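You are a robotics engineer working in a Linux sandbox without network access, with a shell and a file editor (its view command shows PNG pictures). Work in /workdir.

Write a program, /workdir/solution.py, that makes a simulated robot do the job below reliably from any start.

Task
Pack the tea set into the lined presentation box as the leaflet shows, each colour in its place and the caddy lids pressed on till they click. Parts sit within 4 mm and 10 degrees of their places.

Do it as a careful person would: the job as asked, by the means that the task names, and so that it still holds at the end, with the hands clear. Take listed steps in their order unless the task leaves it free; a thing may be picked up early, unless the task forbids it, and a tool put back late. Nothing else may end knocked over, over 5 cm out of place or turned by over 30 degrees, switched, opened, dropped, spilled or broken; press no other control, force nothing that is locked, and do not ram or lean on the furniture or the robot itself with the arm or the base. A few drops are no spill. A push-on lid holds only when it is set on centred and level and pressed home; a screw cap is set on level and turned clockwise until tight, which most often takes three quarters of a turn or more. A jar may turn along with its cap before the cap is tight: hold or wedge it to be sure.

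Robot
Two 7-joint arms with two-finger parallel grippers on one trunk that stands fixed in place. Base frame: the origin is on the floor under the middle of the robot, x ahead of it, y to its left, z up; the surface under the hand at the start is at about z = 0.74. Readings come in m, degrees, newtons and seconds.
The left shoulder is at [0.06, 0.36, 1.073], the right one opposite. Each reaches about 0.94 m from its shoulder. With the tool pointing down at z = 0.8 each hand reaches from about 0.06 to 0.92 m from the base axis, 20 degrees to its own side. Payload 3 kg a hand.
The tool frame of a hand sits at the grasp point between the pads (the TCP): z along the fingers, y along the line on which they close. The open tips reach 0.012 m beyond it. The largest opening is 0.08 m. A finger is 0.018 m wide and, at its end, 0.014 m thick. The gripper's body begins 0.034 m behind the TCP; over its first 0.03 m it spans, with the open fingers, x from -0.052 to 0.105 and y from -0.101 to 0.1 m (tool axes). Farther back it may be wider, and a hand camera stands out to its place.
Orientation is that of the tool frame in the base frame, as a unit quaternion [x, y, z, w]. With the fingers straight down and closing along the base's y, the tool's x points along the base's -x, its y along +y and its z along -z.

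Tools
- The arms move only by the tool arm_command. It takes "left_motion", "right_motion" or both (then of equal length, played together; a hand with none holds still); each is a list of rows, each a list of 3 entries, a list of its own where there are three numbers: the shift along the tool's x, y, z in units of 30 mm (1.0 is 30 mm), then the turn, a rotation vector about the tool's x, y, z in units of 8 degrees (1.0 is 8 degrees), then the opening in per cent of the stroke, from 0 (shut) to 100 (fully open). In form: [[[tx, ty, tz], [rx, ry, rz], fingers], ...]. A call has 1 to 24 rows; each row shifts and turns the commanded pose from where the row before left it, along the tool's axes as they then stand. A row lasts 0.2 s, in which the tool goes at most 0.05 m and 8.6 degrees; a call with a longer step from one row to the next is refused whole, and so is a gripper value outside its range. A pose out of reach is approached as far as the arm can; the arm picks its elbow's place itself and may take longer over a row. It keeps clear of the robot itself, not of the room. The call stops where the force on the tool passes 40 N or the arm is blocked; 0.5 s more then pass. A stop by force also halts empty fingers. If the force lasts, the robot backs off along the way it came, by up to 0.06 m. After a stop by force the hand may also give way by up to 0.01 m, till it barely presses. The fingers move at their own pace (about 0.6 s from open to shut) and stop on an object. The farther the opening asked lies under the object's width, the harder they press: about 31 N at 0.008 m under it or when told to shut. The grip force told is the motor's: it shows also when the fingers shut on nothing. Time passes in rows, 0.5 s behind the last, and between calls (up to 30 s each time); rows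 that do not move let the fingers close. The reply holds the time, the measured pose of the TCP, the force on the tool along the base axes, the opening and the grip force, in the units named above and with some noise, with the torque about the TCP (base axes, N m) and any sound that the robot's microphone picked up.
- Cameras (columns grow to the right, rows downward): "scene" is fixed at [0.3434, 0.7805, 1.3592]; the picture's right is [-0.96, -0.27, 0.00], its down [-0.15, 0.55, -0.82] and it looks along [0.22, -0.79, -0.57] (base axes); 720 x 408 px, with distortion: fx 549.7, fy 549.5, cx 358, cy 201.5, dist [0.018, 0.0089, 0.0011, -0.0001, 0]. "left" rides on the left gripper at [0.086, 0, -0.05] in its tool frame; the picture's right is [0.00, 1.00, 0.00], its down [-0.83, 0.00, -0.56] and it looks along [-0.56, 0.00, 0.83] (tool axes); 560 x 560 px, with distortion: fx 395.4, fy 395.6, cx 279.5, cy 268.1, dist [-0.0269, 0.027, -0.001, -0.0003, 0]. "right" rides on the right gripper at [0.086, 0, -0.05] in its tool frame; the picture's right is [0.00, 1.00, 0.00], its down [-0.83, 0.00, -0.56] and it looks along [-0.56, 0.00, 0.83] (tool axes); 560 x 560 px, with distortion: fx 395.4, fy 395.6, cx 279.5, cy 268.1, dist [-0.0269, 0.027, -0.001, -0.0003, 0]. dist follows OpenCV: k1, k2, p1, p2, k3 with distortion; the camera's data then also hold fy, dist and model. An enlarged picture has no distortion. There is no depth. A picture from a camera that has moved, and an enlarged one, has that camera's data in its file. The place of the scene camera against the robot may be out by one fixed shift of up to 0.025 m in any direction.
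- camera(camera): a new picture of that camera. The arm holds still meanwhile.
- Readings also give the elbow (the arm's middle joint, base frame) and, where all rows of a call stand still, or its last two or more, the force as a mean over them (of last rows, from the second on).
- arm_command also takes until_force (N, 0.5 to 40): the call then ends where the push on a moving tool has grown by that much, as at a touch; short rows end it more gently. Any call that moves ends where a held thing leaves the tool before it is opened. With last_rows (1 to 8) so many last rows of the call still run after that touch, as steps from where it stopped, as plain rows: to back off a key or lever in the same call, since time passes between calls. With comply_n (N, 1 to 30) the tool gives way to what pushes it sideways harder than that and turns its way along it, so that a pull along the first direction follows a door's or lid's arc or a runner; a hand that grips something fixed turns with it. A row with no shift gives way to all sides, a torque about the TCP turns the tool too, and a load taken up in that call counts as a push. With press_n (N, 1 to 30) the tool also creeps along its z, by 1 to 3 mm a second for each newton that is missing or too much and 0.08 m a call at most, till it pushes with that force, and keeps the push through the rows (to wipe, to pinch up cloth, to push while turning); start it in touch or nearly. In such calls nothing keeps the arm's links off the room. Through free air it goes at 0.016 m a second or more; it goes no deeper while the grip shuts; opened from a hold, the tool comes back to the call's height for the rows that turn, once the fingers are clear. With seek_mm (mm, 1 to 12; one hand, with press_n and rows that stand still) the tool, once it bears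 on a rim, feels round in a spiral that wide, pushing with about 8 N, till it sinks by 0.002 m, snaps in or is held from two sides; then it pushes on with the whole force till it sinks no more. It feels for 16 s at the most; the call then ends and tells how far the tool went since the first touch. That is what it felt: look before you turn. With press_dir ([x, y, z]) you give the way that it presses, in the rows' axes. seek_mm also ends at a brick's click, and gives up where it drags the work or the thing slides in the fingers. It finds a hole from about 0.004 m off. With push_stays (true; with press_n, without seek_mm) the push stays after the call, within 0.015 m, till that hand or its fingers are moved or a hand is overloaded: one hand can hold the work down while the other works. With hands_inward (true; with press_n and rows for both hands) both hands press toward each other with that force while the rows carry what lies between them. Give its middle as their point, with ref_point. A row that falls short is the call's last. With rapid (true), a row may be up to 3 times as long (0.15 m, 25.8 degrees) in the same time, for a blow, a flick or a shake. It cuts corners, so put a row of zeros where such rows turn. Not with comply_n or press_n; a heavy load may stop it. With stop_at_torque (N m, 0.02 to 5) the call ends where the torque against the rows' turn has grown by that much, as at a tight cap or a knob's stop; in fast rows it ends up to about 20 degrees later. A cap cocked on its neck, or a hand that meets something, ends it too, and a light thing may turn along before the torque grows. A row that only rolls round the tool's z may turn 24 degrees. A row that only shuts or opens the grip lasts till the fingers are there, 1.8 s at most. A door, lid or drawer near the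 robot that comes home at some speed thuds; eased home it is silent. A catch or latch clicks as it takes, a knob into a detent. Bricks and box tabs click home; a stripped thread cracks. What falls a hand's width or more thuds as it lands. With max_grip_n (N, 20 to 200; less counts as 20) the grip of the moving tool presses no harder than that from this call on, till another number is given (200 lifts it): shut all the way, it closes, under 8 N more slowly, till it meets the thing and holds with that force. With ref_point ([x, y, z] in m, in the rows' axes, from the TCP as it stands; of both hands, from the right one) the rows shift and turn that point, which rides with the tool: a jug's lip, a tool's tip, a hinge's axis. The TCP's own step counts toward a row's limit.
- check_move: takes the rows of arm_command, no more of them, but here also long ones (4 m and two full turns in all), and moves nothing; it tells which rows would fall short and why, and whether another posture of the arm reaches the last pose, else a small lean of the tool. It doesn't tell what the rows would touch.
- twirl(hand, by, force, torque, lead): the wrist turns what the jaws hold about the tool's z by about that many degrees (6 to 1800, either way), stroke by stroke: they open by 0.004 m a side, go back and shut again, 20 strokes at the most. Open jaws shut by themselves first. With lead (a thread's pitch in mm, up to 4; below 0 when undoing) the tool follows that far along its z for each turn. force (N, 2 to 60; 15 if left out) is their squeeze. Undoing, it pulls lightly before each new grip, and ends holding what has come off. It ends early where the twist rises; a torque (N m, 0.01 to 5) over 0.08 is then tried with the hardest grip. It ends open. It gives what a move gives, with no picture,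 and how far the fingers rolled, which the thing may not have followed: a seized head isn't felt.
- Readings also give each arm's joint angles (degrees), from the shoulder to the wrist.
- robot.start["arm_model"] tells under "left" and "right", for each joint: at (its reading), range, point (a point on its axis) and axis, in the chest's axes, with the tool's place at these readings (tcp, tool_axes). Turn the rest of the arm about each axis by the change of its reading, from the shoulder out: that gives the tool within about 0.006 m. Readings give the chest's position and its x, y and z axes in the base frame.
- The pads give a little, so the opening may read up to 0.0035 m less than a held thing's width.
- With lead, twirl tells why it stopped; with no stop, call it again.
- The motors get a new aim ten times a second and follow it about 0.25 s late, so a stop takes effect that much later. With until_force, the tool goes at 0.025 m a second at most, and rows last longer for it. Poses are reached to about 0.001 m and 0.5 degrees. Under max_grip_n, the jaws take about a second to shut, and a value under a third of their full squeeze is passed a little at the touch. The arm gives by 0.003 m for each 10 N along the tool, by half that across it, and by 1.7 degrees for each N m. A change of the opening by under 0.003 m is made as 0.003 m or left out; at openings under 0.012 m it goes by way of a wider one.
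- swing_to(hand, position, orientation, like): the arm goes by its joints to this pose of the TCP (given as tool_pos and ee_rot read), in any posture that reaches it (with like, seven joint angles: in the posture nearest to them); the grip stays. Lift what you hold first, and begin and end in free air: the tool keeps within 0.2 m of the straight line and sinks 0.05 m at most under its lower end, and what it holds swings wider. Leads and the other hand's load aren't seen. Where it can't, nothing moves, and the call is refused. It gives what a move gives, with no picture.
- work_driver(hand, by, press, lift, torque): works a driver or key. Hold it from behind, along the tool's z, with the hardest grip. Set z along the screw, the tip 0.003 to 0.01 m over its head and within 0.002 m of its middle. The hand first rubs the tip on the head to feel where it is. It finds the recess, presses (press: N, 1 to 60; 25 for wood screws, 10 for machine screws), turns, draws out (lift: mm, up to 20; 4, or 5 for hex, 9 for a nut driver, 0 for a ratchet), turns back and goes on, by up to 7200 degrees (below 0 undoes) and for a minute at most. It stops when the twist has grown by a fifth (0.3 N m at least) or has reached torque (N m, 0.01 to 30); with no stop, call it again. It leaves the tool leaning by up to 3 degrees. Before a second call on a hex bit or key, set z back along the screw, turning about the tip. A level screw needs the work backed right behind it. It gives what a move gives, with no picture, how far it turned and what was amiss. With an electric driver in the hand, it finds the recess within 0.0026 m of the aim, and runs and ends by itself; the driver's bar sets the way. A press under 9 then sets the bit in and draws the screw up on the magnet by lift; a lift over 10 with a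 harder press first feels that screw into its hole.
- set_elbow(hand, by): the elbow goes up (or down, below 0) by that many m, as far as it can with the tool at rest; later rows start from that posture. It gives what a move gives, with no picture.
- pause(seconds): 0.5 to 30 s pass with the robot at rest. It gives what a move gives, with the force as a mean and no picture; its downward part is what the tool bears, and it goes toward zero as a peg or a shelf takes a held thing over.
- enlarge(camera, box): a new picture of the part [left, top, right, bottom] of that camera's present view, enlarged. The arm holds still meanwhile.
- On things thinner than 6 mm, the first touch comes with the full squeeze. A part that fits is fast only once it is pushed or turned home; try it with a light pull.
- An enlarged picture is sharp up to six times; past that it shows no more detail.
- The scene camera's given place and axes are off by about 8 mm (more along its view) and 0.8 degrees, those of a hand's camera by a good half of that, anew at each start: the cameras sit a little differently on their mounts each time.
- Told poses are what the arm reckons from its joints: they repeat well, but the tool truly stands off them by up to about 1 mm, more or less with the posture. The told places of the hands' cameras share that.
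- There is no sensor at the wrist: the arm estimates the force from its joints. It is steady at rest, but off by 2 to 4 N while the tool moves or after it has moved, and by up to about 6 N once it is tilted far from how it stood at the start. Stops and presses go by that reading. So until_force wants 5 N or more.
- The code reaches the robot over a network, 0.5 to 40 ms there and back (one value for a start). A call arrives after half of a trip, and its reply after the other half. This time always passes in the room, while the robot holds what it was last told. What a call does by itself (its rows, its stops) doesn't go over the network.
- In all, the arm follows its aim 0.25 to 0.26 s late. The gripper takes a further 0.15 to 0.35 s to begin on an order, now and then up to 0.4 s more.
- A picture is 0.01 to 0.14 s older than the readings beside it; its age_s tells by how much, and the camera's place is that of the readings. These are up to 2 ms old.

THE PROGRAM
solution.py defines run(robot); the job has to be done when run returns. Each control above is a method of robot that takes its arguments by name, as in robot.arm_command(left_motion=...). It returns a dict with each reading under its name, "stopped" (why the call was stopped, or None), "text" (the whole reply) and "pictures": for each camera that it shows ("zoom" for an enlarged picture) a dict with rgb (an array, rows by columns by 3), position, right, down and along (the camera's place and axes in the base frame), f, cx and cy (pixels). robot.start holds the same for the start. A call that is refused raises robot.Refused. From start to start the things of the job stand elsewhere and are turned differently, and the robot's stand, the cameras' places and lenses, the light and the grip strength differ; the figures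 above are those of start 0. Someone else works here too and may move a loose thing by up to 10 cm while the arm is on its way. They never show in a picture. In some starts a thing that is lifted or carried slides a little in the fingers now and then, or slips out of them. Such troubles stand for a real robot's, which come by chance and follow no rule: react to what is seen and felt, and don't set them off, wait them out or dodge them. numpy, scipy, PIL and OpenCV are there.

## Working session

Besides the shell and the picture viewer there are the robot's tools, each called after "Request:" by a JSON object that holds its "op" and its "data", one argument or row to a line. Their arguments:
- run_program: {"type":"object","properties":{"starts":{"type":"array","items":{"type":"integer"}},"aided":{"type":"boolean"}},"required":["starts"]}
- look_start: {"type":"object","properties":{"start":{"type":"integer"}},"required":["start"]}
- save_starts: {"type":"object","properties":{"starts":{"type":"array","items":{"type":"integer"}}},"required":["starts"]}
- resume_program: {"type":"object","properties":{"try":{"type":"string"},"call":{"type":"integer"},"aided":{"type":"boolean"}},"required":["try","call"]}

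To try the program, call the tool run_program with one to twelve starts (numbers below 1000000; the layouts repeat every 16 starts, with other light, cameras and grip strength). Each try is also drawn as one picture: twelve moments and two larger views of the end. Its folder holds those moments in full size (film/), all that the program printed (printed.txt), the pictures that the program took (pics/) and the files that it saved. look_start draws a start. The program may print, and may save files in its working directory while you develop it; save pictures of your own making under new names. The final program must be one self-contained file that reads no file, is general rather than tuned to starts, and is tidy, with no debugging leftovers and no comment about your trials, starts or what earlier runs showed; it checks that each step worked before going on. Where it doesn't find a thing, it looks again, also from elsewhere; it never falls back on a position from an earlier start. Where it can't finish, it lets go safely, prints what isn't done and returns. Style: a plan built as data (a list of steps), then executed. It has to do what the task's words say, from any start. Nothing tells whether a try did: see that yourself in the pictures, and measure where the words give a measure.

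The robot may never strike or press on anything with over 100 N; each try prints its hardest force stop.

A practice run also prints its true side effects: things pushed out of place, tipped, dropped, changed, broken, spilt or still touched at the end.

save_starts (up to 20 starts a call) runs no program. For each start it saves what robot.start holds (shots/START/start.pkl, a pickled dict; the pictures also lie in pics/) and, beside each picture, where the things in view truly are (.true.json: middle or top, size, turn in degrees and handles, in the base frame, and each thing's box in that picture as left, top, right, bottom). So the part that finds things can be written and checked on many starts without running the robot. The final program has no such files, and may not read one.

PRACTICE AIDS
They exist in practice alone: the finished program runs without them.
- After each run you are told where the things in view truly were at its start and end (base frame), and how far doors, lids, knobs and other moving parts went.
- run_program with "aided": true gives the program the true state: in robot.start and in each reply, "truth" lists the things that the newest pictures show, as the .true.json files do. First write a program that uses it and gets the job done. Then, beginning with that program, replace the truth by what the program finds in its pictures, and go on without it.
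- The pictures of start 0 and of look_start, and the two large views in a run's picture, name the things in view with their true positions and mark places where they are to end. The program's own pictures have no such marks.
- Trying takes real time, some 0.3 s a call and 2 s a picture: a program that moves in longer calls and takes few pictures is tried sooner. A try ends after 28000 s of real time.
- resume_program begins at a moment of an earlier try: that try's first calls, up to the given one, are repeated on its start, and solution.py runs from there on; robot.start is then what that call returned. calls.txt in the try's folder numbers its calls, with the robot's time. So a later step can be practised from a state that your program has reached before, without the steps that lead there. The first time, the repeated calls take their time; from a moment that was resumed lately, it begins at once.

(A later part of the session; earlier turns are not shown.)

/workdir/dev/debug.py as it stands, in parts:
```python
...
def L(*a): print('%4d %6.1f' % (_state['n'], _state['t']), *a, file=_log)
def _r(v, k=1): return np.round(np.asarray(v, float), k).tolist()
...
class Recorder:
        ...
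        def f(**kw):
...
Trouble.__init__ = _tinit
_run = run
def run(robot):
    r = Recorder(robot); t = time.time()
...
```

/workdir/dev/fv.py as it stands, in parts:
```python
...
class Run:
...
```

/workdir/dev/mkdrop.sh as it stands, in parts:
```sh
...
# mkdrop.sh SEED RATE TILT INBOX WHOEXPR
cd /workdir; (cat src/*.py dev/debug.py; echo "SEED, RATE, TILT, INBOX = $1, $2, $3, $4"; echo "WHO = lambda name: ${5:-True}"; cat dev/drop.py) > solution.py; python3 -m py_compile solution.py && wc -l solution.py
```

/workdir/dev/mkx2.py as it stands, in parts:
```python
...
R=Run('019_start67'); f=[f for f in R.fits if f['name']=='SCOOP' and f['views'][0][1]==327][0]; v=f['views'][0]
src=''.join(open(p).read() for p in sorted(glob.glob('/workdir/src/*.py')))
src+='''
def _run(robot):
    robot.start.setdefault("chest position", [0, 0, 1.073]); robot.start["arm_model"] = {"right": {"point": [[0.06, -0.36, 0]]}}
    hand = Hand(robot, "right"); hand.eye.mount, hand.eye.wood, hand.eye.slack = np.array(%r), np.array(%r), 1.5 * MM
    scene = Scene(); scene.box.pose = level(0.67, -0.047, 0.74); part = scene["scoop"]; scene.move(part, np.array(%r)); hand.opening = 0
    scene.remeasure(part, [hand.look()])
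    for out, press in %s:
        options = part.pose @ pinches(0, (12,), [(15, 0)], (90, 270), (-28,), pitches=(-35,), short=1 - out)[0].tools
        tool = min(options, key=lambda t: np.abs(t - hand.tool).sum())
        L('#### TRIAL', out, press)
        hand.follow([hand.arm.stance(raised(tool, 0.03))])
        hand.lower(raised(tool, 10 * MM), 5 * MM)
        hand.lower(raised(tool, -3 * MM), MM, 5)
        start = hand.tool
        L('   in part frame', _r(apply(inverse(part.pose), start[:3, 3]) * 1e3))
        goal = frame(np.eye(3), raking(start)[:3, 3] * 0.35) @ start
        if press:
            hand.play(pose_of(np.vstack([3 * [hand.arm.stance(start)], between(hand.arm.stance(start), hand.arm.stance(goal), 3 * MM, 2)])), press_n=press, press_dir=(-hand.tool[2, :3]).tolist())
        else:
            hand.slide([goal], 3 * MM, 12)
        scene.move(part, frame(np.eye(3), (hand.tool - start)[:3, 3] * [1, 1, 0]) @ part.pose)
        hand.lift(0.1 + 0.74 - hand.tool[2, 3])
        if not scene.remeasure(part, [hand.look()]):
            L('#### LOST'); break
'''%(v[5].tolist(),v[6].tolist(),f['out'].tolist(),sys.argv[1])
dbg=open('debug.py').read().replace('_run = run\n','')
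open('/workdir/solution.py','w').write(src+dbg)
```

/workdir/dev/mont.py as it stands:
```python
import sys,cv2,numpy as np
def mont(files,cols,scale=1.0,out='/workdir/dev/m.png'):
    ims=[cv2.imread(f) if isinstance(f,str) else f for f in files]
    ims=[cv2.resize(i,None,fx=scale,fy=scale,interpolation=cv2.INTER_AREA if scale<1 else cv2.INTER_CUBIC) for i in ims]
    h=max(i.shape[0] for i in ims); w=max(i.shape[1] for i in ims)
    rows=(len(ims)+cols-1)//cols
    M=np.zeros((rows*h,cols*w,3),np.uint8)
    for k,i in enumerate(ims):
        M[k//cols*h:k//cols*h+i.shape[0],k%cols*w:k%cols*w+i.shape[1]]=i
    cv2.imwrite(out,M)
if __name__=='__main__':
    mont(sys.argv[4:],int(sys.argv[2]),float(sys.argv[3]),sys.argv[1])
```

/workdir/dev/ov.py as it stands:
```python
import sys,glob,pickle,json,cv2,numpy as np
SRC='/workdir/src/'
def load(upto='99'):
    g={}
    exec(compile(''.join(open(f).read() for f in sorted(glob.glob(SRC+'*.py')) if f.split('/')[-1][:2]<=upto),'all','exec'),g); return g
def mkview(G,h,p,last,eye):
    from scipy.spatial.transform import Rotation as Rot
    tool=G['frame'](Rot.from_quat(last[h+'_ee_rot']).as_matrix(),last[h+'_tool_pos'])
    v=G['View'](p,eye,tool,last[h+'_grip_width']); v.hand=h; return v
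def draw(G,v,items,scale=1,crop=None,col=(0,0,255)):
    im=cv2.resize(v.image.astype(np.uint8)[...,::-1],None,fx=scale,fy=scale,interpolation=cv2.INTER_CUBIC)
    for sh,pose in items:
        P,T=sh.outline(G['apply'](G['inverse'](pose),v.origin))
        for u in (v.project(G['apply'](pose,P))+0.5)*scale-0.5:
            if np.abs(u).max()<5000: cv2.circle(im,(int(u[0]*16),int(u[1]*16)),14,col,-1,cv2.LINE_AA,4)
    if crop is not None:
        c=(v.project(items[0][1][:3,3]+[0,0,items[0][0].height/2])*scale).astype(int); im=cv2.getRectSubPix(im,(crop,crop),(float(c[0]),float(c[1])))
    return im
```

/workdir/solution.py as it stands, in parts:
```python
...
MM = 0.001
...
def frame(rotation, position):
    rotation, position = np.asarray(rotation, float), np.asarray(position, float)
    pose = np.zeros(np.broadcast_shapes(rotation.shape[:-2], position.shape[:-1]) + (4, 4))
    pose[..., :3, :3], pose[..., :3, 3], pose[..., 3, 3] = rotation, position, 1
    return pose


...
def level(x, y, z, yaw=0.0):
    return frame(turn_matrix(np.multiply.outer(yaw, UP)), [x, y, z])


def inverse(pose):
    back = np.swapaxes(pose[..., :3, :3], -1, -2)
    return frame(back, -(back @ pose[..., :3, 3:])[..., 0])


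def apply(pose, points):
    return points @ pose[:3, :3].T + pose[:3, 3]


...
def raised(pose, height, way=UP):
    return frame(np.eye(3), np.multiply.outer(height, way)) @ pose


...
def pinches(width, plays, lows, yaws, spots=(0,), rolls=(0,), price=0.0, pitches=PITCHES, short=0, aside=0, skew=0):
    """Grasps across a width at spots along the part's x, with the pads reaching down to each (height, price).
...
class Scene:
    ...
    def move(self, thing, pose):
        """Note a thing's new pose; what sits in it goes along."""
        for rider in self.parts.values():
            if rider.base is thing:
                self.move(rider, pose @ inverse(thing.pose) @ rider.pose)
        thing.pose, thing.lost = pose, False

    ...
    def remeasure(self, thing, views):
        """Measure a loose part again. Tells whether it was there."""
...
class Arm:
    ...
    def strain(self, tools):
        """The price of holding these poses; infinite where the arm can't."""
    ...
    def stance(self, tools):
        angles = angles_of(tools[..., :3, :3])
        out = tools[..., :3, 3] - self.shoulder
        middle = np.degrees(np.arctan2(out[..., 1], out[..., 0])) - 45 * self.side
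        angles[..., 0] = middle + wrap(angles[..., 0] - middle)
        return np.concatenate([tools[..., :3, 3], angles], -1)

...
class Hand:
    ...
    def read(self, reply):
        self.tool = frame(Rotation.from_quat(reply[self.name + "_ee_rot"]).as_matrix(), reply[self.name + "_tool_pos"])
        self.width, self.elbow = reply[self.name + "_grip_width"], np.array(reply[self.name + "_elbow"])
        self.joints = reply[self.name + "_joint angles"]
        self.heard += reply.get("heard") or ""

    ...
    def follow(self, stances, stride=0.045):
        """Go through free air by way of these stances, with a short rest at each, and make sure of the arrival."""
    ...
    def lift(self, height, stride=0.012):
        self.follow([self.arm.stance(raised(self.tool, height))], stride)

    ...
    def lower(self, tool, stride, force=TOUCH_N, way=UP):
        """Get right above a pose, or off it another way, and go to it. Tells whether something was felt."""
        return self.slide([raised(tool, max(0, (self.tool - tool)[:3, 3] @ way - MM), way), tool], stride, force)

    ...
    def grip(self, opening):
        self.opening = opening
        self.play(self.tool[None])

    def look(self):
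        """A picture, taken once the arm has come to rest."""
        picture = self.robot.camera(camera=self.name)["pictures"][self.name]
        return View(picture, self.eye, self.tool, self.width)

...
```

```bash
cd /workdir; cat dev/fm.py dev/fv.py dev/replay.py; for r in runs/*_start3 runs/*_start19 runs/*_start35 runs/*_start51 runs/*_start67 runs/*_start83; do [ -f $r/log.txt ] && echo $r $(grep -c "" $r/log.txt) && grep -n "CHOOSE scoop\|EARLY scoop\|scoop.*TROUBLE\|TROUBLE.*scoop" $r/log.txt | cut -c1-150 | head -8; done
```

```text
"""fm.py run:call[:kind] ...  -> a.png (small)"""
from fv import *
ims=[]; Rs={}
for a in sys.argv[1:]:
    run,call,*k=a.split(':'); run=glob.glob('/workdir/runs/*_start'+run)[-1] if run.isdigit() and 0 else sorted(glob.glob('/workdir/runs/*_start'+run))[-1] if run.isdigit() else run
    R=Rs.setdefault(run,None) or Run(run); Rs[run]=R
    F=[f for f in R.fits if f['views'] and any(v[1]==int(call) for v in f['views']) and (not k or k[0]=='raw' or f['name']==k[0])]
    if k and k[0]=='raw':
        n=sum(1 for e in R.log[1:int(call)+1] if e[2].get('pictures')); im=cv2.resize(cv2.imread(R.files[n-1]),(336,336),interpolation=cv2.INTER_AREA); cv2.putText(im,a,(4,14),0,.5,(255,255,255)); ims.append(im); continue
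    for name in dict.fromkeys(f['name'] for f in F):
        f=max((f for f in F if f['name']==name),key=lambda f:f['score']); v=R.view([v for v in f['views'] if v[1]==int(call)][0])
        im=overlay(v,G[name].shape,f['out'],f['floor'],size=336); cv2.putText(im,'%s %s %.2f'%(a,name,f['score']),(4,14),0,.45,(255,255,255)); ims.append(im)
mont(ims,4,1,'a.png')
"""view fits of a debug run:  fv.py run_dir call[:kind] ..."""
from ov import *; from mont import mont
G=load('70'); globals().update(G)
class Run:
    def __init__(s,d):
        s.d=d if d.startswith('/') else '/workdir/runs/'+d; s.log=pickle.load(open(s.d+'/rec.pkl','rb')); s.fits=pickle.load(open(s.d+'/fits.pkl','rb'))
        s.files=sorted(f for f in glob.glob(s.d+'/pics/*.png') if not f.split('/')[-1].startswith('000'))
        s.files.sort(key=lambda f:int(f.split('/')[-1].split('_')[0]))
    def view(s,rec,masked=True):
        idx,call,hand,tool,width,mount,wood,op=rec
        p=dict(s.log[call][2]['pictures'][hand]); p['rgb']=cv2.imread(s.files[idx-1])[...,::-1].copy()
        e=Eye(); e.mount,e.wood,e.slack=mount,wood,1.5e-3; v=View(p,e,tool,width); v.call=call; v.hand=hand
        if op is not None and masked: v.open=np.unpackbits(op).reshape(v.open.shape)
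        return v
    def truth(s,call): return s.log[call][2].get('truth')
def overlay(v,shape,pose,floor=0,size=420,scale=None,whole=False):
    c=v.project(pose[:3,3]+pose[:3,2]*shape.height/2); ext=2.5*max(shape.span,shape.height/1.6)*v.lens[0,0]/np.linalg.norm(v.origin-pose[:3,3])
    if whole or ext>560: c,ext=np.array([279.5,279.5]),560
    k=size/ext; M=np.array([[k,0,size/2-k*c[0]],[0,k,size/2-k*c[1]]])
    im=cv2.warpAffine((v.image*(0.65+0.35*v.open[...,None])).astype(np.uint8)[...,::-1],M,(size,size),flags=cv2.INTER_CUBIC)
    for e in outlines(shape,pose,[v],0,floor):
        off,tr=e.nearest(1.0)
        for u,o,t in zip(e.pixels@M[:,:2].T+M[:,2],off,tr):
            cv2.circle(im,(int(u[0]*16),int(u[1]*16)),18,(0,255,0) if t*np.exp(-(o/1.5)**4)>.5 else (0,0,255),-1,cv2.LINE_AA,4)
    return im
if __name__=='__main__':
    R=Run(sys.argv[1]); ims=[]
    for a in sys.argv[2:]:
        call,*k=a.split(':'); F=[f for f in R.fits if f['views'] and any(v[1]==int(call) for v in f['views']) and (not k or f['name']==k[0])]
        for name in dict.fromkeys(f['name'] for f in F):
            f=max((f for f in F if f['name']==name),key=lambda f:f['score']); v=R.view([v for v in f['views'] if v[1]==int(call)][0])
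            im=overlay(v,G[name].shape,f['out'],f['floor']); cv2.putText(im,'%s %s %.2f'%(call,name,f['score']),(4,14),0,.5,(255,255,255)); ims.append(im)
    mont(ims,4,1,'a.png')
"""replay.py RUN UNTIL [script]: feeds the run's recorded replies to its own solution.py; at the first call past UNTIL
runs the script with `job`, `G` (the program's globals) and `frames`."""
import sys, os, glob, pickle, cv2, numpy as np, tempfile, inspect
class Stop(BaseException): pass
def replay(run, until, hook=None, source=None):
    d = '/workdir/runs/' + run; log = pickle.load(open(d + '/rec.pkl', 'rb'))
    files = sorted((f for f in glob.glob(d + '/pics/*.png') if not f.split('/')[-1].startswith('000')), key=lambda f: int(f.split('/')[-1].split('_')[0]))
    class Robot:
        class Refused(Exception): pass
        start = log[0][2]; n = 0; k = 0
        def __getattr__(s, name):
            def f(**kw):
                s.n += 1
                if s.n > until:
                    s.frames = [fi.frame for fi in inspect.stack()]; s.locals = [dict(f.f_locals) for f in s.frames]; raise Stop
                nm, kw0, r = log[s.n]; assert nm == name, (s.n, nm, name)
                if 'refused' in r: raise s.Refused(r['refused'])
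                r = dict(r)
                if r.get('pictures'):
                    r['pictures'] = {c: dict(p, rgb=cv2.imread(files[s.k])[..., ::-1].copy()) for c, p in r['pictures'].items()}; s.k += 1
                return r
            return f
    here = os.getcwd(); os.makedirs('/tmp/replay', exist_ok=True); os.chdir('/tmp/replay'); G = {'__name__': 'sol'}
    exec(compile(source or open(d + '/solution.py').read(), d + '/solution.py', 'exec'), G)
    jobs = []; init = G['Job'].__init__
    def init2(s, r): init(s, r); jobs.append(s)
    G['Job'].__init__ = init2
    if hook: hook(G)
    robot = Robot()
    try: G['run'](robot)
    except Stop: pass
    os.chdir(here)
    return G, jobs[0], robot
runs/030_start3 807
690: 421  854.5 == CHOOSE scoop right RELAY price 29.5 [0.94, -0.375, 0.77] [168.0, -35.0, 0.0] open 0.0  0.3s
runs/014_start19 593
473: 335  643.0 == CHOOSE scoop right RELAY price 24.9 [0.932, -0.372, 0.764] [195.0, -27.0, 6.0] open 80.0 rough 0.5s
481: 342  659.5 !! TROUBLE the scoop was not gripped
504: 373  708.1 == CHOOSE scoop left RELAY price 20.9 [0.765, 0.031, 0.784] [-87.0, 7.0, -4.0] open 28.0 rough 2.9s
508: 377  728.9 !! TROUBLE the scoop is not where it was
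runs/017_start35 720
649: 313  599.9 == CHOOSE scoop right RELAY price 28.6 [0.939, -0.373, 0.77] [168.0, -35.0, 0.0] open 0.0 rough 0.4s
652: 316  608.0 !! TROUBLE the scoop is not where it was
659: 323  619.4 == CHOOSE scoop right direct price 5.4 [0.859, -0.414, 0.764] [-104.0, -7.0, -0.0] open 30.0  0.4s
runs/018_start51 688
603: 353  672.0 == CHOOSE scoop right RELAY price 29.4 [0.94, -0.373, 0.77] [168.0, -35.0, 0.0] open 0.0 rough 0.5s
612: 362  694.2 == CHOOSE scoop right RELAY price 12.2 [0.887, -0.335, 0.763] [78.0, 7.0, -8.0] open 28.0 rough 0.9s
627: 377  736.5 == CHOOSE scoop right direct price 2.1 [0.54, -0.36, 0.763] [10.0, -0.0, 0.0] open 30.0  0.1s
runs/019_start67 657
532: 324  626.8 == CHOOSE scoop right RELAY price 29.5 [0.941, -0.373, 0.77] [168.0, -35.0, 0.0] open 0.0 rough 0.5s
549: 340  659.4 == CHOOSE scoop right RELAY price 26.3 [0.921, -0.37, 0.77] [168.0, -30.0, -0.0] open 0.0 rough 0.6s
567: 356  693.1 == CHOOSE scoop right RELAY price 27.9 [0.913, -0.369, 0.77] [168.0, -30.0, 0.0] open 0.0 rough 1.3s
570: 359  705.7 !! TROUBLE the scoop is not where it was
579: 367  717.8 == CHOOSE scoop right RELAY price 27.9 [0.912, -0.369, 0.77] [168.0, -30.0, -0.0] open 0.0 rough 1.3s
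582: 370  725.6 !! TROUBLE the scoop is not where it was
591: 378  737.7 == CHOOSE scoop right RELAY price 27.9 [0.912, -0.369, 0.77] [168.0, -30.0, 0.0] open 0.0 rough 1.0s
594: 381  745.2 !! TROUBLE the scoop is not where it was
runs/020_start67 12
runs/021_start67 20
runs/022_start67 57
runs/023_start83 3103
1193: 369  716.4 == CHOOSE scoop right RELAY price 29.5 [0.941, -0.374, 0.77] [168.0, -35.0, 0.0] open 0.0  0.6s
1210: 385  750.1 == CHOOSE scoop right RELAY price 17.6 [0.9, -0.391, 0.763] [78.0, -0.0, -16.0] open 28.0 rough 0.6s
1224: 397  777.1 == CHOOSE scoop right direct price 2.5 [0.54, -0.36, 0.764] [-50.0, -7.0, -0.0] open 30.0  0.1s
1376: 405  789.6 !! TROUBLE the scoop did not go in
1525: 412  810.8 == CHOOSE scoop right direct price 2.0 [0.54, -0.36, 0.764] [-50.0, -7.0, -0.0] open 30.0  0.1s
1677: 420  822.9 !! TROUBLE the scoop did not go in
1826: 427  843.2 == CHOOSE scoop right direct price 2.0 [0.54, -0.36, 0.764] [-50.0, -7.0, -0.0] open 30.0  0.1s
1978: 435  855.3 !! TROUBLE the scoop did not go in
```

```bash
cd /workdir/dev; export OMP_NUM_THREADS=1 OPENBLAS_NUM_THREADS=1; python3 fm.py 030_start3:424:raw 030_start3:430:raw 030_start3:439:raw 030_start3:442:raw; cat ../runs/021_start67/log.txt | cut -c1-170; echo; cat ../runs/022_start67/log.txt | grep -v "fit\|move n" | cut -c1-170; ls ../runs/030_start3 ../runs/030_start3/film
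```

```text
   1    0.0       fit SCOOP pic [1] score 0.87 seen 0.83 d[-0.1, -0.1, 0.0] r[0.0, 0.0, -0.0]
   1    0.0 #### TRIAL -3.5 0
   2  636.5     r move n3  z 60.1 err [-0.4, -0.3, 0.1] 0.2deg w 0.0 F [-1.5, 1.2, -1.4] q 
   3  638.0     r feel n5  z 40.2 err [0.8, 0.2, 0.2] 0.2deg w 0.0 F [-1.3, 0.0, -0.7] q 
   4  641.6     r feel n15 STOP z 31.7 err [1.4, -0.3, 4.7] 0.7deg w 0.0 F [-0.2, -0.6, -0.7] q 
   4  641.6    in part frame [-28.0, 3.0, 31.7]
   5  643.5     r feel n7  z 32.0 err [-0.5, -0.1, 0.3] 0.0deg w 0.0 F [-0.9, -0.6, -1.2] q 
   6  645.6     r move n8  z 99.7 err [-0.6, -0.2, -0.3] 0.0deg w 0.0 F [-2.6, -0.8, -1.5] q 
   7  645.6       fit SCOOP pic [7] score 0.91 seen 0.83 d[-0.4, 1.1, 0.0] r[0.0, 0.0, -1.1]
   7  645.6 #### TRIAL -5 0
   8  646.9     r move n3  z 60.0 err [-0.4, 0.1, 0.0] 0.5deg w 0.0 F [-0.7, 0.0, -0.8] q 
   9  648.4     r feel n5  z 39.8 err [0.1, -0.2, -0.2] 0.2deg w 0.0 F [-0.3, -0.4, -1.2] q 
  10  650.4     r feel n14 STOP z 36.4 err [0.2, -0.3, 9.4] 0.2deg w 0.0 F [-1.2, 0.0, 1.4] q 
  10  650.4    in part frame [-28.2, 5.8, 36.4]
  11  652.5     r feel n8  z 35.7 err [0.2, 0.6, -0.7] 0.0deg w 0.0 F [-0.1, -0.3, -1.2] q 
  12  654.7     r move n8  z 100.0 err [-0.8, 0.2, 0.0] 0.0deg w 0.0 F [-0.7, 0.2, -2.2] q 
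  13  654.7       fit SCOOP pic [13] score 0.48 seen 1.00 d[-3.3, -5.5, 0.0] r[0.0, 0.0, -0.1]
  13  654.7       fit SCOOP pic [13] score 0.49 seen 1.00 d[0.1, 0.0, 0.0] r[0.0, 0.0, 0.0]
  13  654.7 #### LOST
  13  654.7 END real 13 cpu 6

   1    0.0 #### TRIAL 0 5
   3  638.0     r feel n5  z 40.3 err [0.4, 0.6, 0.3] 0.2deg w 0.0 F [-1.4, -0.1, -0.6] q 
   4  641.3     r feel n15 STOP z 32.6 err [1.2, -0.1, 5.6] 0.7deg w 0.0 F [-2.3, 0.0, -0.4] q 
   4  641.3    in part frame [-27.9, -0.2, 32.6]
   5  643.8     r feel n10  z 31.8 err [1.0, 0.1, -0.8] 0.5deg w 0.0 F [0.8, -0.6, 4.5] q 
   8  647.1 #### TRIAL 2.5 5
  10  649.9     r feel n5  z 39.7 err [0.2, 0.6, -0.3] 0.2deg w 0.0 F [-0.5, 0.6, 0.5] q 
  11  652.9     r feel n14 STOP z 34.2 err [0.8, -0.4, 7.2] 0.2deg w 0.0 F [-1.4, -0.9, -0.8] q 
  11  652.9    in part frame [-28.2, -2.3, 34.2]
  12  655.6     r feel n11  z 31.8 err [0.6, -0.5, -2.4] 0.3deg w 0.0 F [1.6, -0.6, 4.0] q 
  15  658.9 #### TRIAL -2.5 5
  17  661.6     r feel n5  z 39.0 err [-0.5, 0.8, -1.0] 0.3deg w 0.0 F [-1.4, 0.0, -1.4] q 
  18  665.0     r feel n14 STOP z 31.6 err [1.2, -0.8, 4.6] 0.3deg w 0.0 F [-1.5, -0.7, -0.5] q 
  18  665.0    in part frame [-28.5, 2.1, 31.6]
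  19  667.5     r feel n10  z 32.0 err [1.6, -0.2, 0.4] 0.6deg w 0.0 F [3.0, -1.0, 6.0] q 
  22  670.8 #### TRIAL 4 5
  24  673.6     r feel n5  z 40.1 err [-0.2, 0.8, 0.1] 0.3deg w 0.0 F [-1.6, -0.4, -1.3] q 
  25  676.3     r feel n15 STOP z 35.1 err [0.7, -0.8, 8.1] 0.3deg w 0.0 F [-0.7, -0.8, 0.7] q 
  25  676.3    in part frame [-28.6, -3.9, 35.1]
  26  679.0     r feel n11  z 31.7 err [0.6, -0.7, -3.4] 0.5deg w 0.0 F [1.0, -3.0, 5.5] q 
  29  682.3 #### TRIAL -4 5
  31  685.1     r feel n5  z 40.1 err [0.1, 1.0, 0.1] 0.5deg w 0.0 F [-2.0, -0.9, 0.6] q 
  32  687.8     r feel n15 STOP z 36.2 err [-0.1, -0.4, 9.2] 0.3deg w 0.0 F [-1.4, 0.1, 1.1] q 
  32  687.8    in part frame [-28.4, 5.0, 36.2]
  33  690.3     r feel n10  z 31.0 err [0.6, -0.5, -5.2] 0.2deg w 0.0 F [-1.5, -0.4, 3.3] q 
  35  692.5 #### TRIAL -5 5
  37  695.3     r feel n5  z 40.0 err [-0.4, 0.1, 0.0] 0.1deg w 0.0 F [-1.0, -0.5, 1.8] q 
  38  698.7     r feel n15 STOP z 32.1 err [1.0, 0.7, 5.1] 0.3deg w 0.0 F [-1.8, -1.2, -0.3] q 
  38  698.7    in part frame [-27.1, 5.2, 32.1]
  39  701.4     r feel n11  z 25.1 err [1.2, -1.5, -7.0] 0.3deg w 0.0 F [1.7, -0.9, 2.3] q 
  41  703.8 #### LOST
  41  703.8 END real 54 cpu 6
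../runs/030_start3:
calls.txt
film
film.png
fits.pkl
log.txt
pics
printed.txt
rec.pkl
solution.py

../runs/030_start3/film:
00_0s.png
01_38s.png
02_81s.png
03_129s.png
04_183s.png
05_263s.png
06_328s.png
07_459s.png
08_633s.png
09_828s.png
10_938s.png
11_1080s.png
```

View /workdir/dev/a.png

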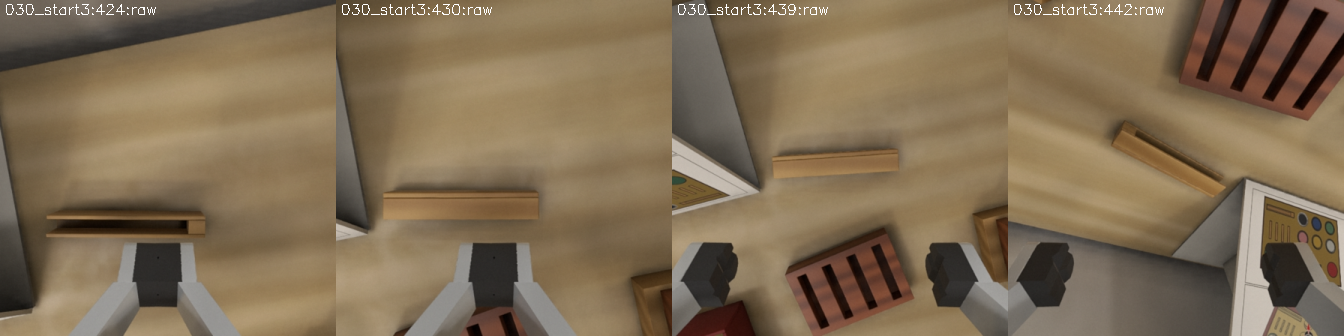

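```bash
cd /workdir/dev; export OMP_NUM_THREADS=1 OPENBLAS_NUM_THREADS=1; cat > mkx5.py <<'E'
"""end-block pinch experiment, resumed at 030_start3 call 423: mkx5.py 'list of (outward mm, low, pitch)'"""
from fv import *
R=Run('030_start3'); f=[f for f in R.fits if f['name']=='SCOOP' and f['views'][0][1]==424][0]; v=f['views'][0]
src=''.join(open(p).read() for p in sorted(glob.glob('/workdir/src/*.py')))
src+='''
def _run(robot):
    robot.start.setdefault("chest position", [0, 0, 1.073]); robot.start["arm_model"] = {"right": {"point": [[0.06, -0.36, 0]]}}
    hand = Hand(robot, "right"); hand.eye.mount, hand.eye.wood, hand.eye.slack = np.array(%r), np.array(%r), 1.5 * MM
    scene = Scene(); scene.box.pose = level(0.67, -0.047, 0.74); part = scene["scoop"]; scene.move(part, np.array(%r)); hand.opening = 0
    scene.remeasure(part, [hand.look()])
    for out, low, pitch in %s:
        options = part.pose @ pinches(12, (12,), [(low, 0)], (90, 270), (-51,), pitches=(pitch,), short=1 - out)[0].tools
        tool = min(options, key=lambda t: np.abs(t - hand.tool).sum())
        L('#### TRIAL', out, low, pitch, 'strain', hand.arm.strain(tool))
        hand.opening = 0.026
        hand.follow([hand.arm.stance(raised(tool, 0.03))])
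        hand.lower(raised(tool, 20 * MM), 5 * MM)
        hand.lower(tool, 3 * MM)
        L('   in part frame', _r(apply(inverse(part.pose), hand.tool[:3, 3]) * 1e3))
        hand.grip(0)
        start = hand.tool
        hand.lift(0.03); hand.look()
        for k in (1, -1):
            hand.follow([hand.arm.stance(frame(np.eye(3), [-0.1 * k, 0, 0.1 * k]) @ hand.tool)])
        hand.look()
        hand.lower(start, 2.5 * MM)
        hand.grip(0.026)
        hand.lift(0.1 + 0.74 - hand.tool[2, 3])
        if not scene.remeasure(part, [hand.look()]):
            L('#### LOST'); break
'''%(v[5].tolist(),v[6].tolist(),f['out'].tolist(),sys.argv[1])
dbg=open('debug.py').read().replace('_run = run\n','')
open('/workdir/solution.py','w').write(src+dbg)
E
python3 mkx5.py '[(0,16,-35),(2,16,-35),(-2,16,-35),(0,15,-35)]'; sed -n 420,426p ../runs/030_start3/calls.txt | cut -c1-120
```

```text
420 854.5 s arm_command
421 854.5 s camera
422 860.5 s arm_command
423 862.8 s arm_command
424 862.8 s camera
425 864.6 s arm_command
426 866.1 s arm_command
```

Request:
{"op": "resume_program", "data": {
  "try": "030_start3",
  "call": 423
}}

```text
start 3: the program ran to its end; ended at 931 s after 53 calls; force stops 0; side effects: none; picture: runs/031_start3/film.png
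truly, at the start (base frame, m): lined presentation box middle [0.669, -0.047, 0.759], turned -87.0 degrees; tasting cup middle [0.424, 0.235, 0.754], turned 58.0 degrees; tasting cup middle [0.457, -0.072, 0.754], turned 173.0 degrees; tasting cup middle [0.574, 0.202, 0.754], turned -26.0 degrees; tasting cup middle [0.655, 0.27, 0.754], turned -70.0 degrees; tasting cup middle [0.748, 0.218, 0.754], turned 89.0 degrees; tasting cup middle [0.674, 0.188, 0.754], turned -155.0 degrees; little teapot middle [0.937, 0.239, 0.765], turned -105.0 degrees; little teapot lid middle [0.791, 0.283, 0.754], turned 109.0 degrees; sharing pitcher middle [0.846, -0.185, 0.764], turned 89.0 degrees; tea strainer middle [0.846, -0.088, 0.75], turned 87.0 degrees; sample caddy middle [0.611, -0.327, 0.765], turned -88.0 degrees; sample caddy middle [0.427, -0.235, 0.765], turned 52.0 degrees; cup coaster middle [0.779, -0.283, 0.772], turned -82.0 degrees; cup coaster middle [0.782, -0.308, 0.772], turned -82.0 degrees; cup coaster middle [0.786, -0.332, 0.772], turned -82.0 degrees
truly, at the end (base frame, m): lined presentation box middle [0.669, -0.047, 0.759], turned -87.0 degrees; tasting cup middle [0.65, 0.08, 0.764], turned -64.0 degrees; tasting cup middle [0.655, 0.015, 0.764], turned -150.0 degrees; tasting cup middle [0.658, -0.048, 0.764], turned -24.0 degrees; tasting cup middle [0.59, 0.076, 0.764], turned -107.0 degrees; tasting cup middle [0.592, 0.012, 0.764], turned 37.0 degrees; tasting cup middle [0.594, -0.051, 0.764], turned 118.0 degrees; little teapot middle [0.733, -0.007, 0.776], turned -87.0 degrees; little teapot lid middle [0.733, -0.014, 0.805], turned -88.0 degrees; sharing pitcher middle [0.738, -0.107, 0.774], turned -177.0 degrees; tea strainer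 middle [0.739, -0.107, 0.796], turned -37.0 degrees; sample caddy middle [0.727, 0.088, 0.775], turned -30.0 degrees; sample caddy middle [0.741, -0.175, 0.775], turned 45.0 degrees; cup coaster middle [0.667, -0.16, 0.777], turned -87.0 degrees; cup coaster middle [0.665, -0.109, 0.777], turned 93.0 degrees; cup coaster middle [0.667, -0.135, 0.777], turned -87.0 degrees
```

```bash
cd /workdir/dev; export OMP_NUM_THREADS=1 OPENBLAS_NUM_THREADS=1; cut -c1-150 ../runs/031_start3/log.txt; python3 - <<'E'
import glob,cv2
from mont import mont
fs=sorted(glob.glob('/workdir/runs/031_start3/pics/*.png')); print(len(fs),fs[:3])
mont([cv2.resize(cv2.imread(f)[200:520,60:380],(320,320)) for f in fs[-13:-1]],4,1,'a.png')
E
```

```text
   1    0.0       fit SCOOP pic [1] score 0.90 seen 0.83 d[-0.1, -0.0, 0.0] r[0.0, 0.0, -0.0]
   1    0.0 #### TRIAL 0 16 -35 strain 0.6394914849315304
   2  864.2     r move n4  z 60.7 err [0.3, 0.4, -0.3] 0.2deg w 26.0 F [-1.6, 0.5, 0.1] q 
   3  865.4     r feel n3  z 51.7 err [-0.3, -0.4, 0.7] 0.5deg w 26.0 F [-1.3, 0.9, -0.9] q 
   4  867.5     r feel n8  z 30.7 err [-0.1, 0.9, -0.3] 0.5deg w 26.0 F [-1.0, 1.2, -0.3] q 
   4  867.5    in part frame [-50.1, 1.3, 30.7]
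   5  868.6     r move n1  z 31.0 err [0.4, -0.7, 0.3] 0.1deg w 10.8 F [-0.8, 2.1, 0.0] q 
   6  870.1     r move n5  z 60.2 err [-0.3, 0.1, -0.8] 0.1deg w 10.8 F [1.0, 0.3, -0.9] q 
   8  871.9     r move n6  z 160.3 err [0.0, 0.6, 0.1] 0.1deg w 10.8 F [-0.1, 0.3, -1.2] q 
   9  873.6     r move n6  z 60.6 err [0.1, -0.1, 0.3] 0.2deg w 10.8 F [-0.1, 1.0, 0.4] q 
  11  876.7     r feel n13  z 31.0 err [-0.1, 0.0, 0.0] 0.0deg w 10.8 F [0.0, -0.1, 1.2] q 
  12  877.8     r move n1  z 30.9 err [0.0, 0.1, -0.1] 0.0deg w 25.8 F [0.0, 0.2, 0.8] q 
  13  880.0     r move n8  z 99.8 err [0.4, 0.6, -0.2] 0.0deg w 25.8 F [-1.4, -0.2, -1.7] q 
  14  880.0       fit SCOOP pic [14] score 0.90 seen 0.90 d[1.0, -0.2, 0.0] r[0.0, 0.0, 0.1]
  14  880.0 #### TRIAL 2 16 -35 strain 1.0294933546429788
  15  881.1     r move n3  z 61.2 err [-0.1, -0.1, 0.2] 0.2deg w 25.8 F [0.2, 0.8, 0.2] q 
  16  882.2     r feel n3  z 50.5 err [-0.3, -0.0, -0.5] 0.4deg w 25.8 F [-0.3, 0.5, 0.6] q 
  17  884.4     r feel n8  z 32.3 err [0.8, 0.1, 1.3] 0.5deg w 25.5 F [-1.5, 0.5, 2.2] q 
  17  884.4    in part frame [-50.7, -1.8, 32.3]
  18  885.3     r move n1  z 32.1 err [0.0, 0.1, -0.2] 0.0deg w 10.8 F [-1.0, 1.4, 2.5] q 
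  19  886.8     r move n5  z 61.3 err [-0.3, -0.7, -0.8] 0.1deg w 10.8 F [-0.8, 1.7, -1.8] q 
  21  888.5     r move n6  z 161.4 err [-0.2, -0.4, 0.1] 0.0deg w 10.8 F [-0.9, -0.3, -0.8] q 
  22  890.3     r move n6  z 60.9 err [0.5, 0.8, -0.5] 0.1deg w 10.8 F [-0.8, -0.5, -0.1] q 
  24  893.4     r feel n13  z 32.4 err [0.0, 0.1, 0.3] 0.1deg w 10.8 F [-1.5, 1.0, 0.3] q 
  25  894.5     r move n1  z 32.5 err [0.0, 0.1, 0.1] 0.1deg w 25.8 F [-1.5, 1.0, 0.4] q 
  26  896.6     r move n8  z 100.4 err [0.4, -0.3, 0.4] 0.0deg w 25.8 F [-1.6, 1.4, -0.3] q 
  27  896.6       fit SCOOP pic [27] score 0.90 seen 0.89 d[1.4, -1.2, 0.0] r[0.0, 0.0, -0.3]
  27  896.6 #### TRIAL -2 16 -35 strain 0.601158152640454
  28  897.8     r move n3  z 60.4 err [-0.4, 0.2, -0.6] 0.3deg w 25.8 F [-0.9, 1.6, 0.1] q 
  29  899.0     r feel n3  z 51.2 err [0.3, 0.2, 0.2] 0.2deg w 25.8 F [-1.4, 1.1, 0.5] q 
  30  901.1     r feel n8  z 31.6 err [-0.4, 0.1, 0.6] 0.2deg w 25.8 F [-1.3, 0.1, 0.9] q 
  30  901.1    in part frame [-51.0, 3.4, 31.6]
  31  902.3     r move n1  z 31.6 err [0.0, 0.2, 0.0] 0.5deg w 10.8 F [-2.3, 0.1, 1.2] q 
  32  903.8     r move n5  z 61.0 err [0.5, -0.2, -0.6] 0.2deg w 10.8 F [-0.6, 0.5, -1.0] q 
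  34  905.5     r move n6  z 161.5 err [-0.2, -0.9, 0.5] 0.4deg w 10.8 F [-0.9, 0.4, -1.2] q 
  35  907.3     r move n6  z 62.0 err [0.1, 0.5, 0.5] 0.0deg w 10.8 F [0.8, 0.7, 0.3] q 
  37  910.4     r feel n13  z 31.5 err [0.9, 0.4, -0.1] 0.4deg w 10.8 F [-0.8, 1.8, 0.5] q 
  38  911.5     r move n1  z 31.3 err [0.1, 0.1, -0.2] 0.1deg w 25.8 F [-0.8, 1.8, 0.5] q 
  39  913.6     r move n8  z 100.6 err [0.0, -0.2, 0.6] 0.1deg w 25.8 F [-0.5, 0.5, -0.9] q 
  40  913.6       fit SCOOP pic [40] score 0.87 seen 0.90 d[1.4, 0.9, 0.0] r[0.0, 0.0, -0.6]
  40  913.6 #### TRIAL 0 15 -35 strain 0.8127093458356716
  41  914.8     r move n3  z 59.5 err [-0.4, -0.1, -0.5] 0.4deg w 25.8 F [0.2, 0.8, 0.1] q 
  42  915.9     r feel n3  z 50.4 err [0.5, 0.1, 0.4] 0.4deg w 25.8 F [0.1, 1.5, 0.5] q 
  43  918.0     r feel n8  z 30.2 err [-0.4, -0.6, 0.2] 0.4deg w 25.5 F [-0.9, 0.7, 1.4] q 
  43  918.0    in part frame [-51.7, 1.2, 30.2]
  44  919.2     r move n1  z 30.2 err [0.1, 0.1, 0.0] 0.0deg w 10.8 F [-0.9, 1.1, 2.8] q 
  45  920.7     r move n5  z 59.9 err [0.2, 0.3, -0.3] 0.0deg w 10.8 F [-0.4, 1.4, -1.6] q 
  47  922.4     r move n6  z 160.0 err [-0.3, 0.6, 0.1] 0.2deg w 10.8 F [-0.7, 1.2, 0.5] q 
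  48  924.1     r move n6  z 59.5 err [0.2, -0.3, -0.5] 0.2deg w 10.8 F [-1.2, 0.7, 0.3] q 
  50  927.3     r feel n13  z 30.5 err [-0.8, 0.1, 0.3] 0.0deg w 10.8 F [-1.3, 1.5, 0.7] q 
  51  928.4     r move n1  z 30.5 err [0.0, 0.0, 0.0] 0.0deg w 25.8 F [-0.8, 1.5, 0.3] q 
  52  930.5     r move n8  z 100.4 err [0.1, 0.6, 0.4] 0.0deg w 25.8 F [-1.2, -0.6, -0.2] q 
  53  930.5       fit SCOOP pic [53] score 0.88 seen 0.90 d[0.9, 0.2, 0.0] r[0.0, 0.0, -0.7]
  53  930.5 END real 52 cpu 5
13 ['/workdir/runs/031_start3/pics/474_right.png', '/workdir/runs/031_start3/pics/480_right.png', '/workdir/runs/031_start3/pics/484_right.png']
```

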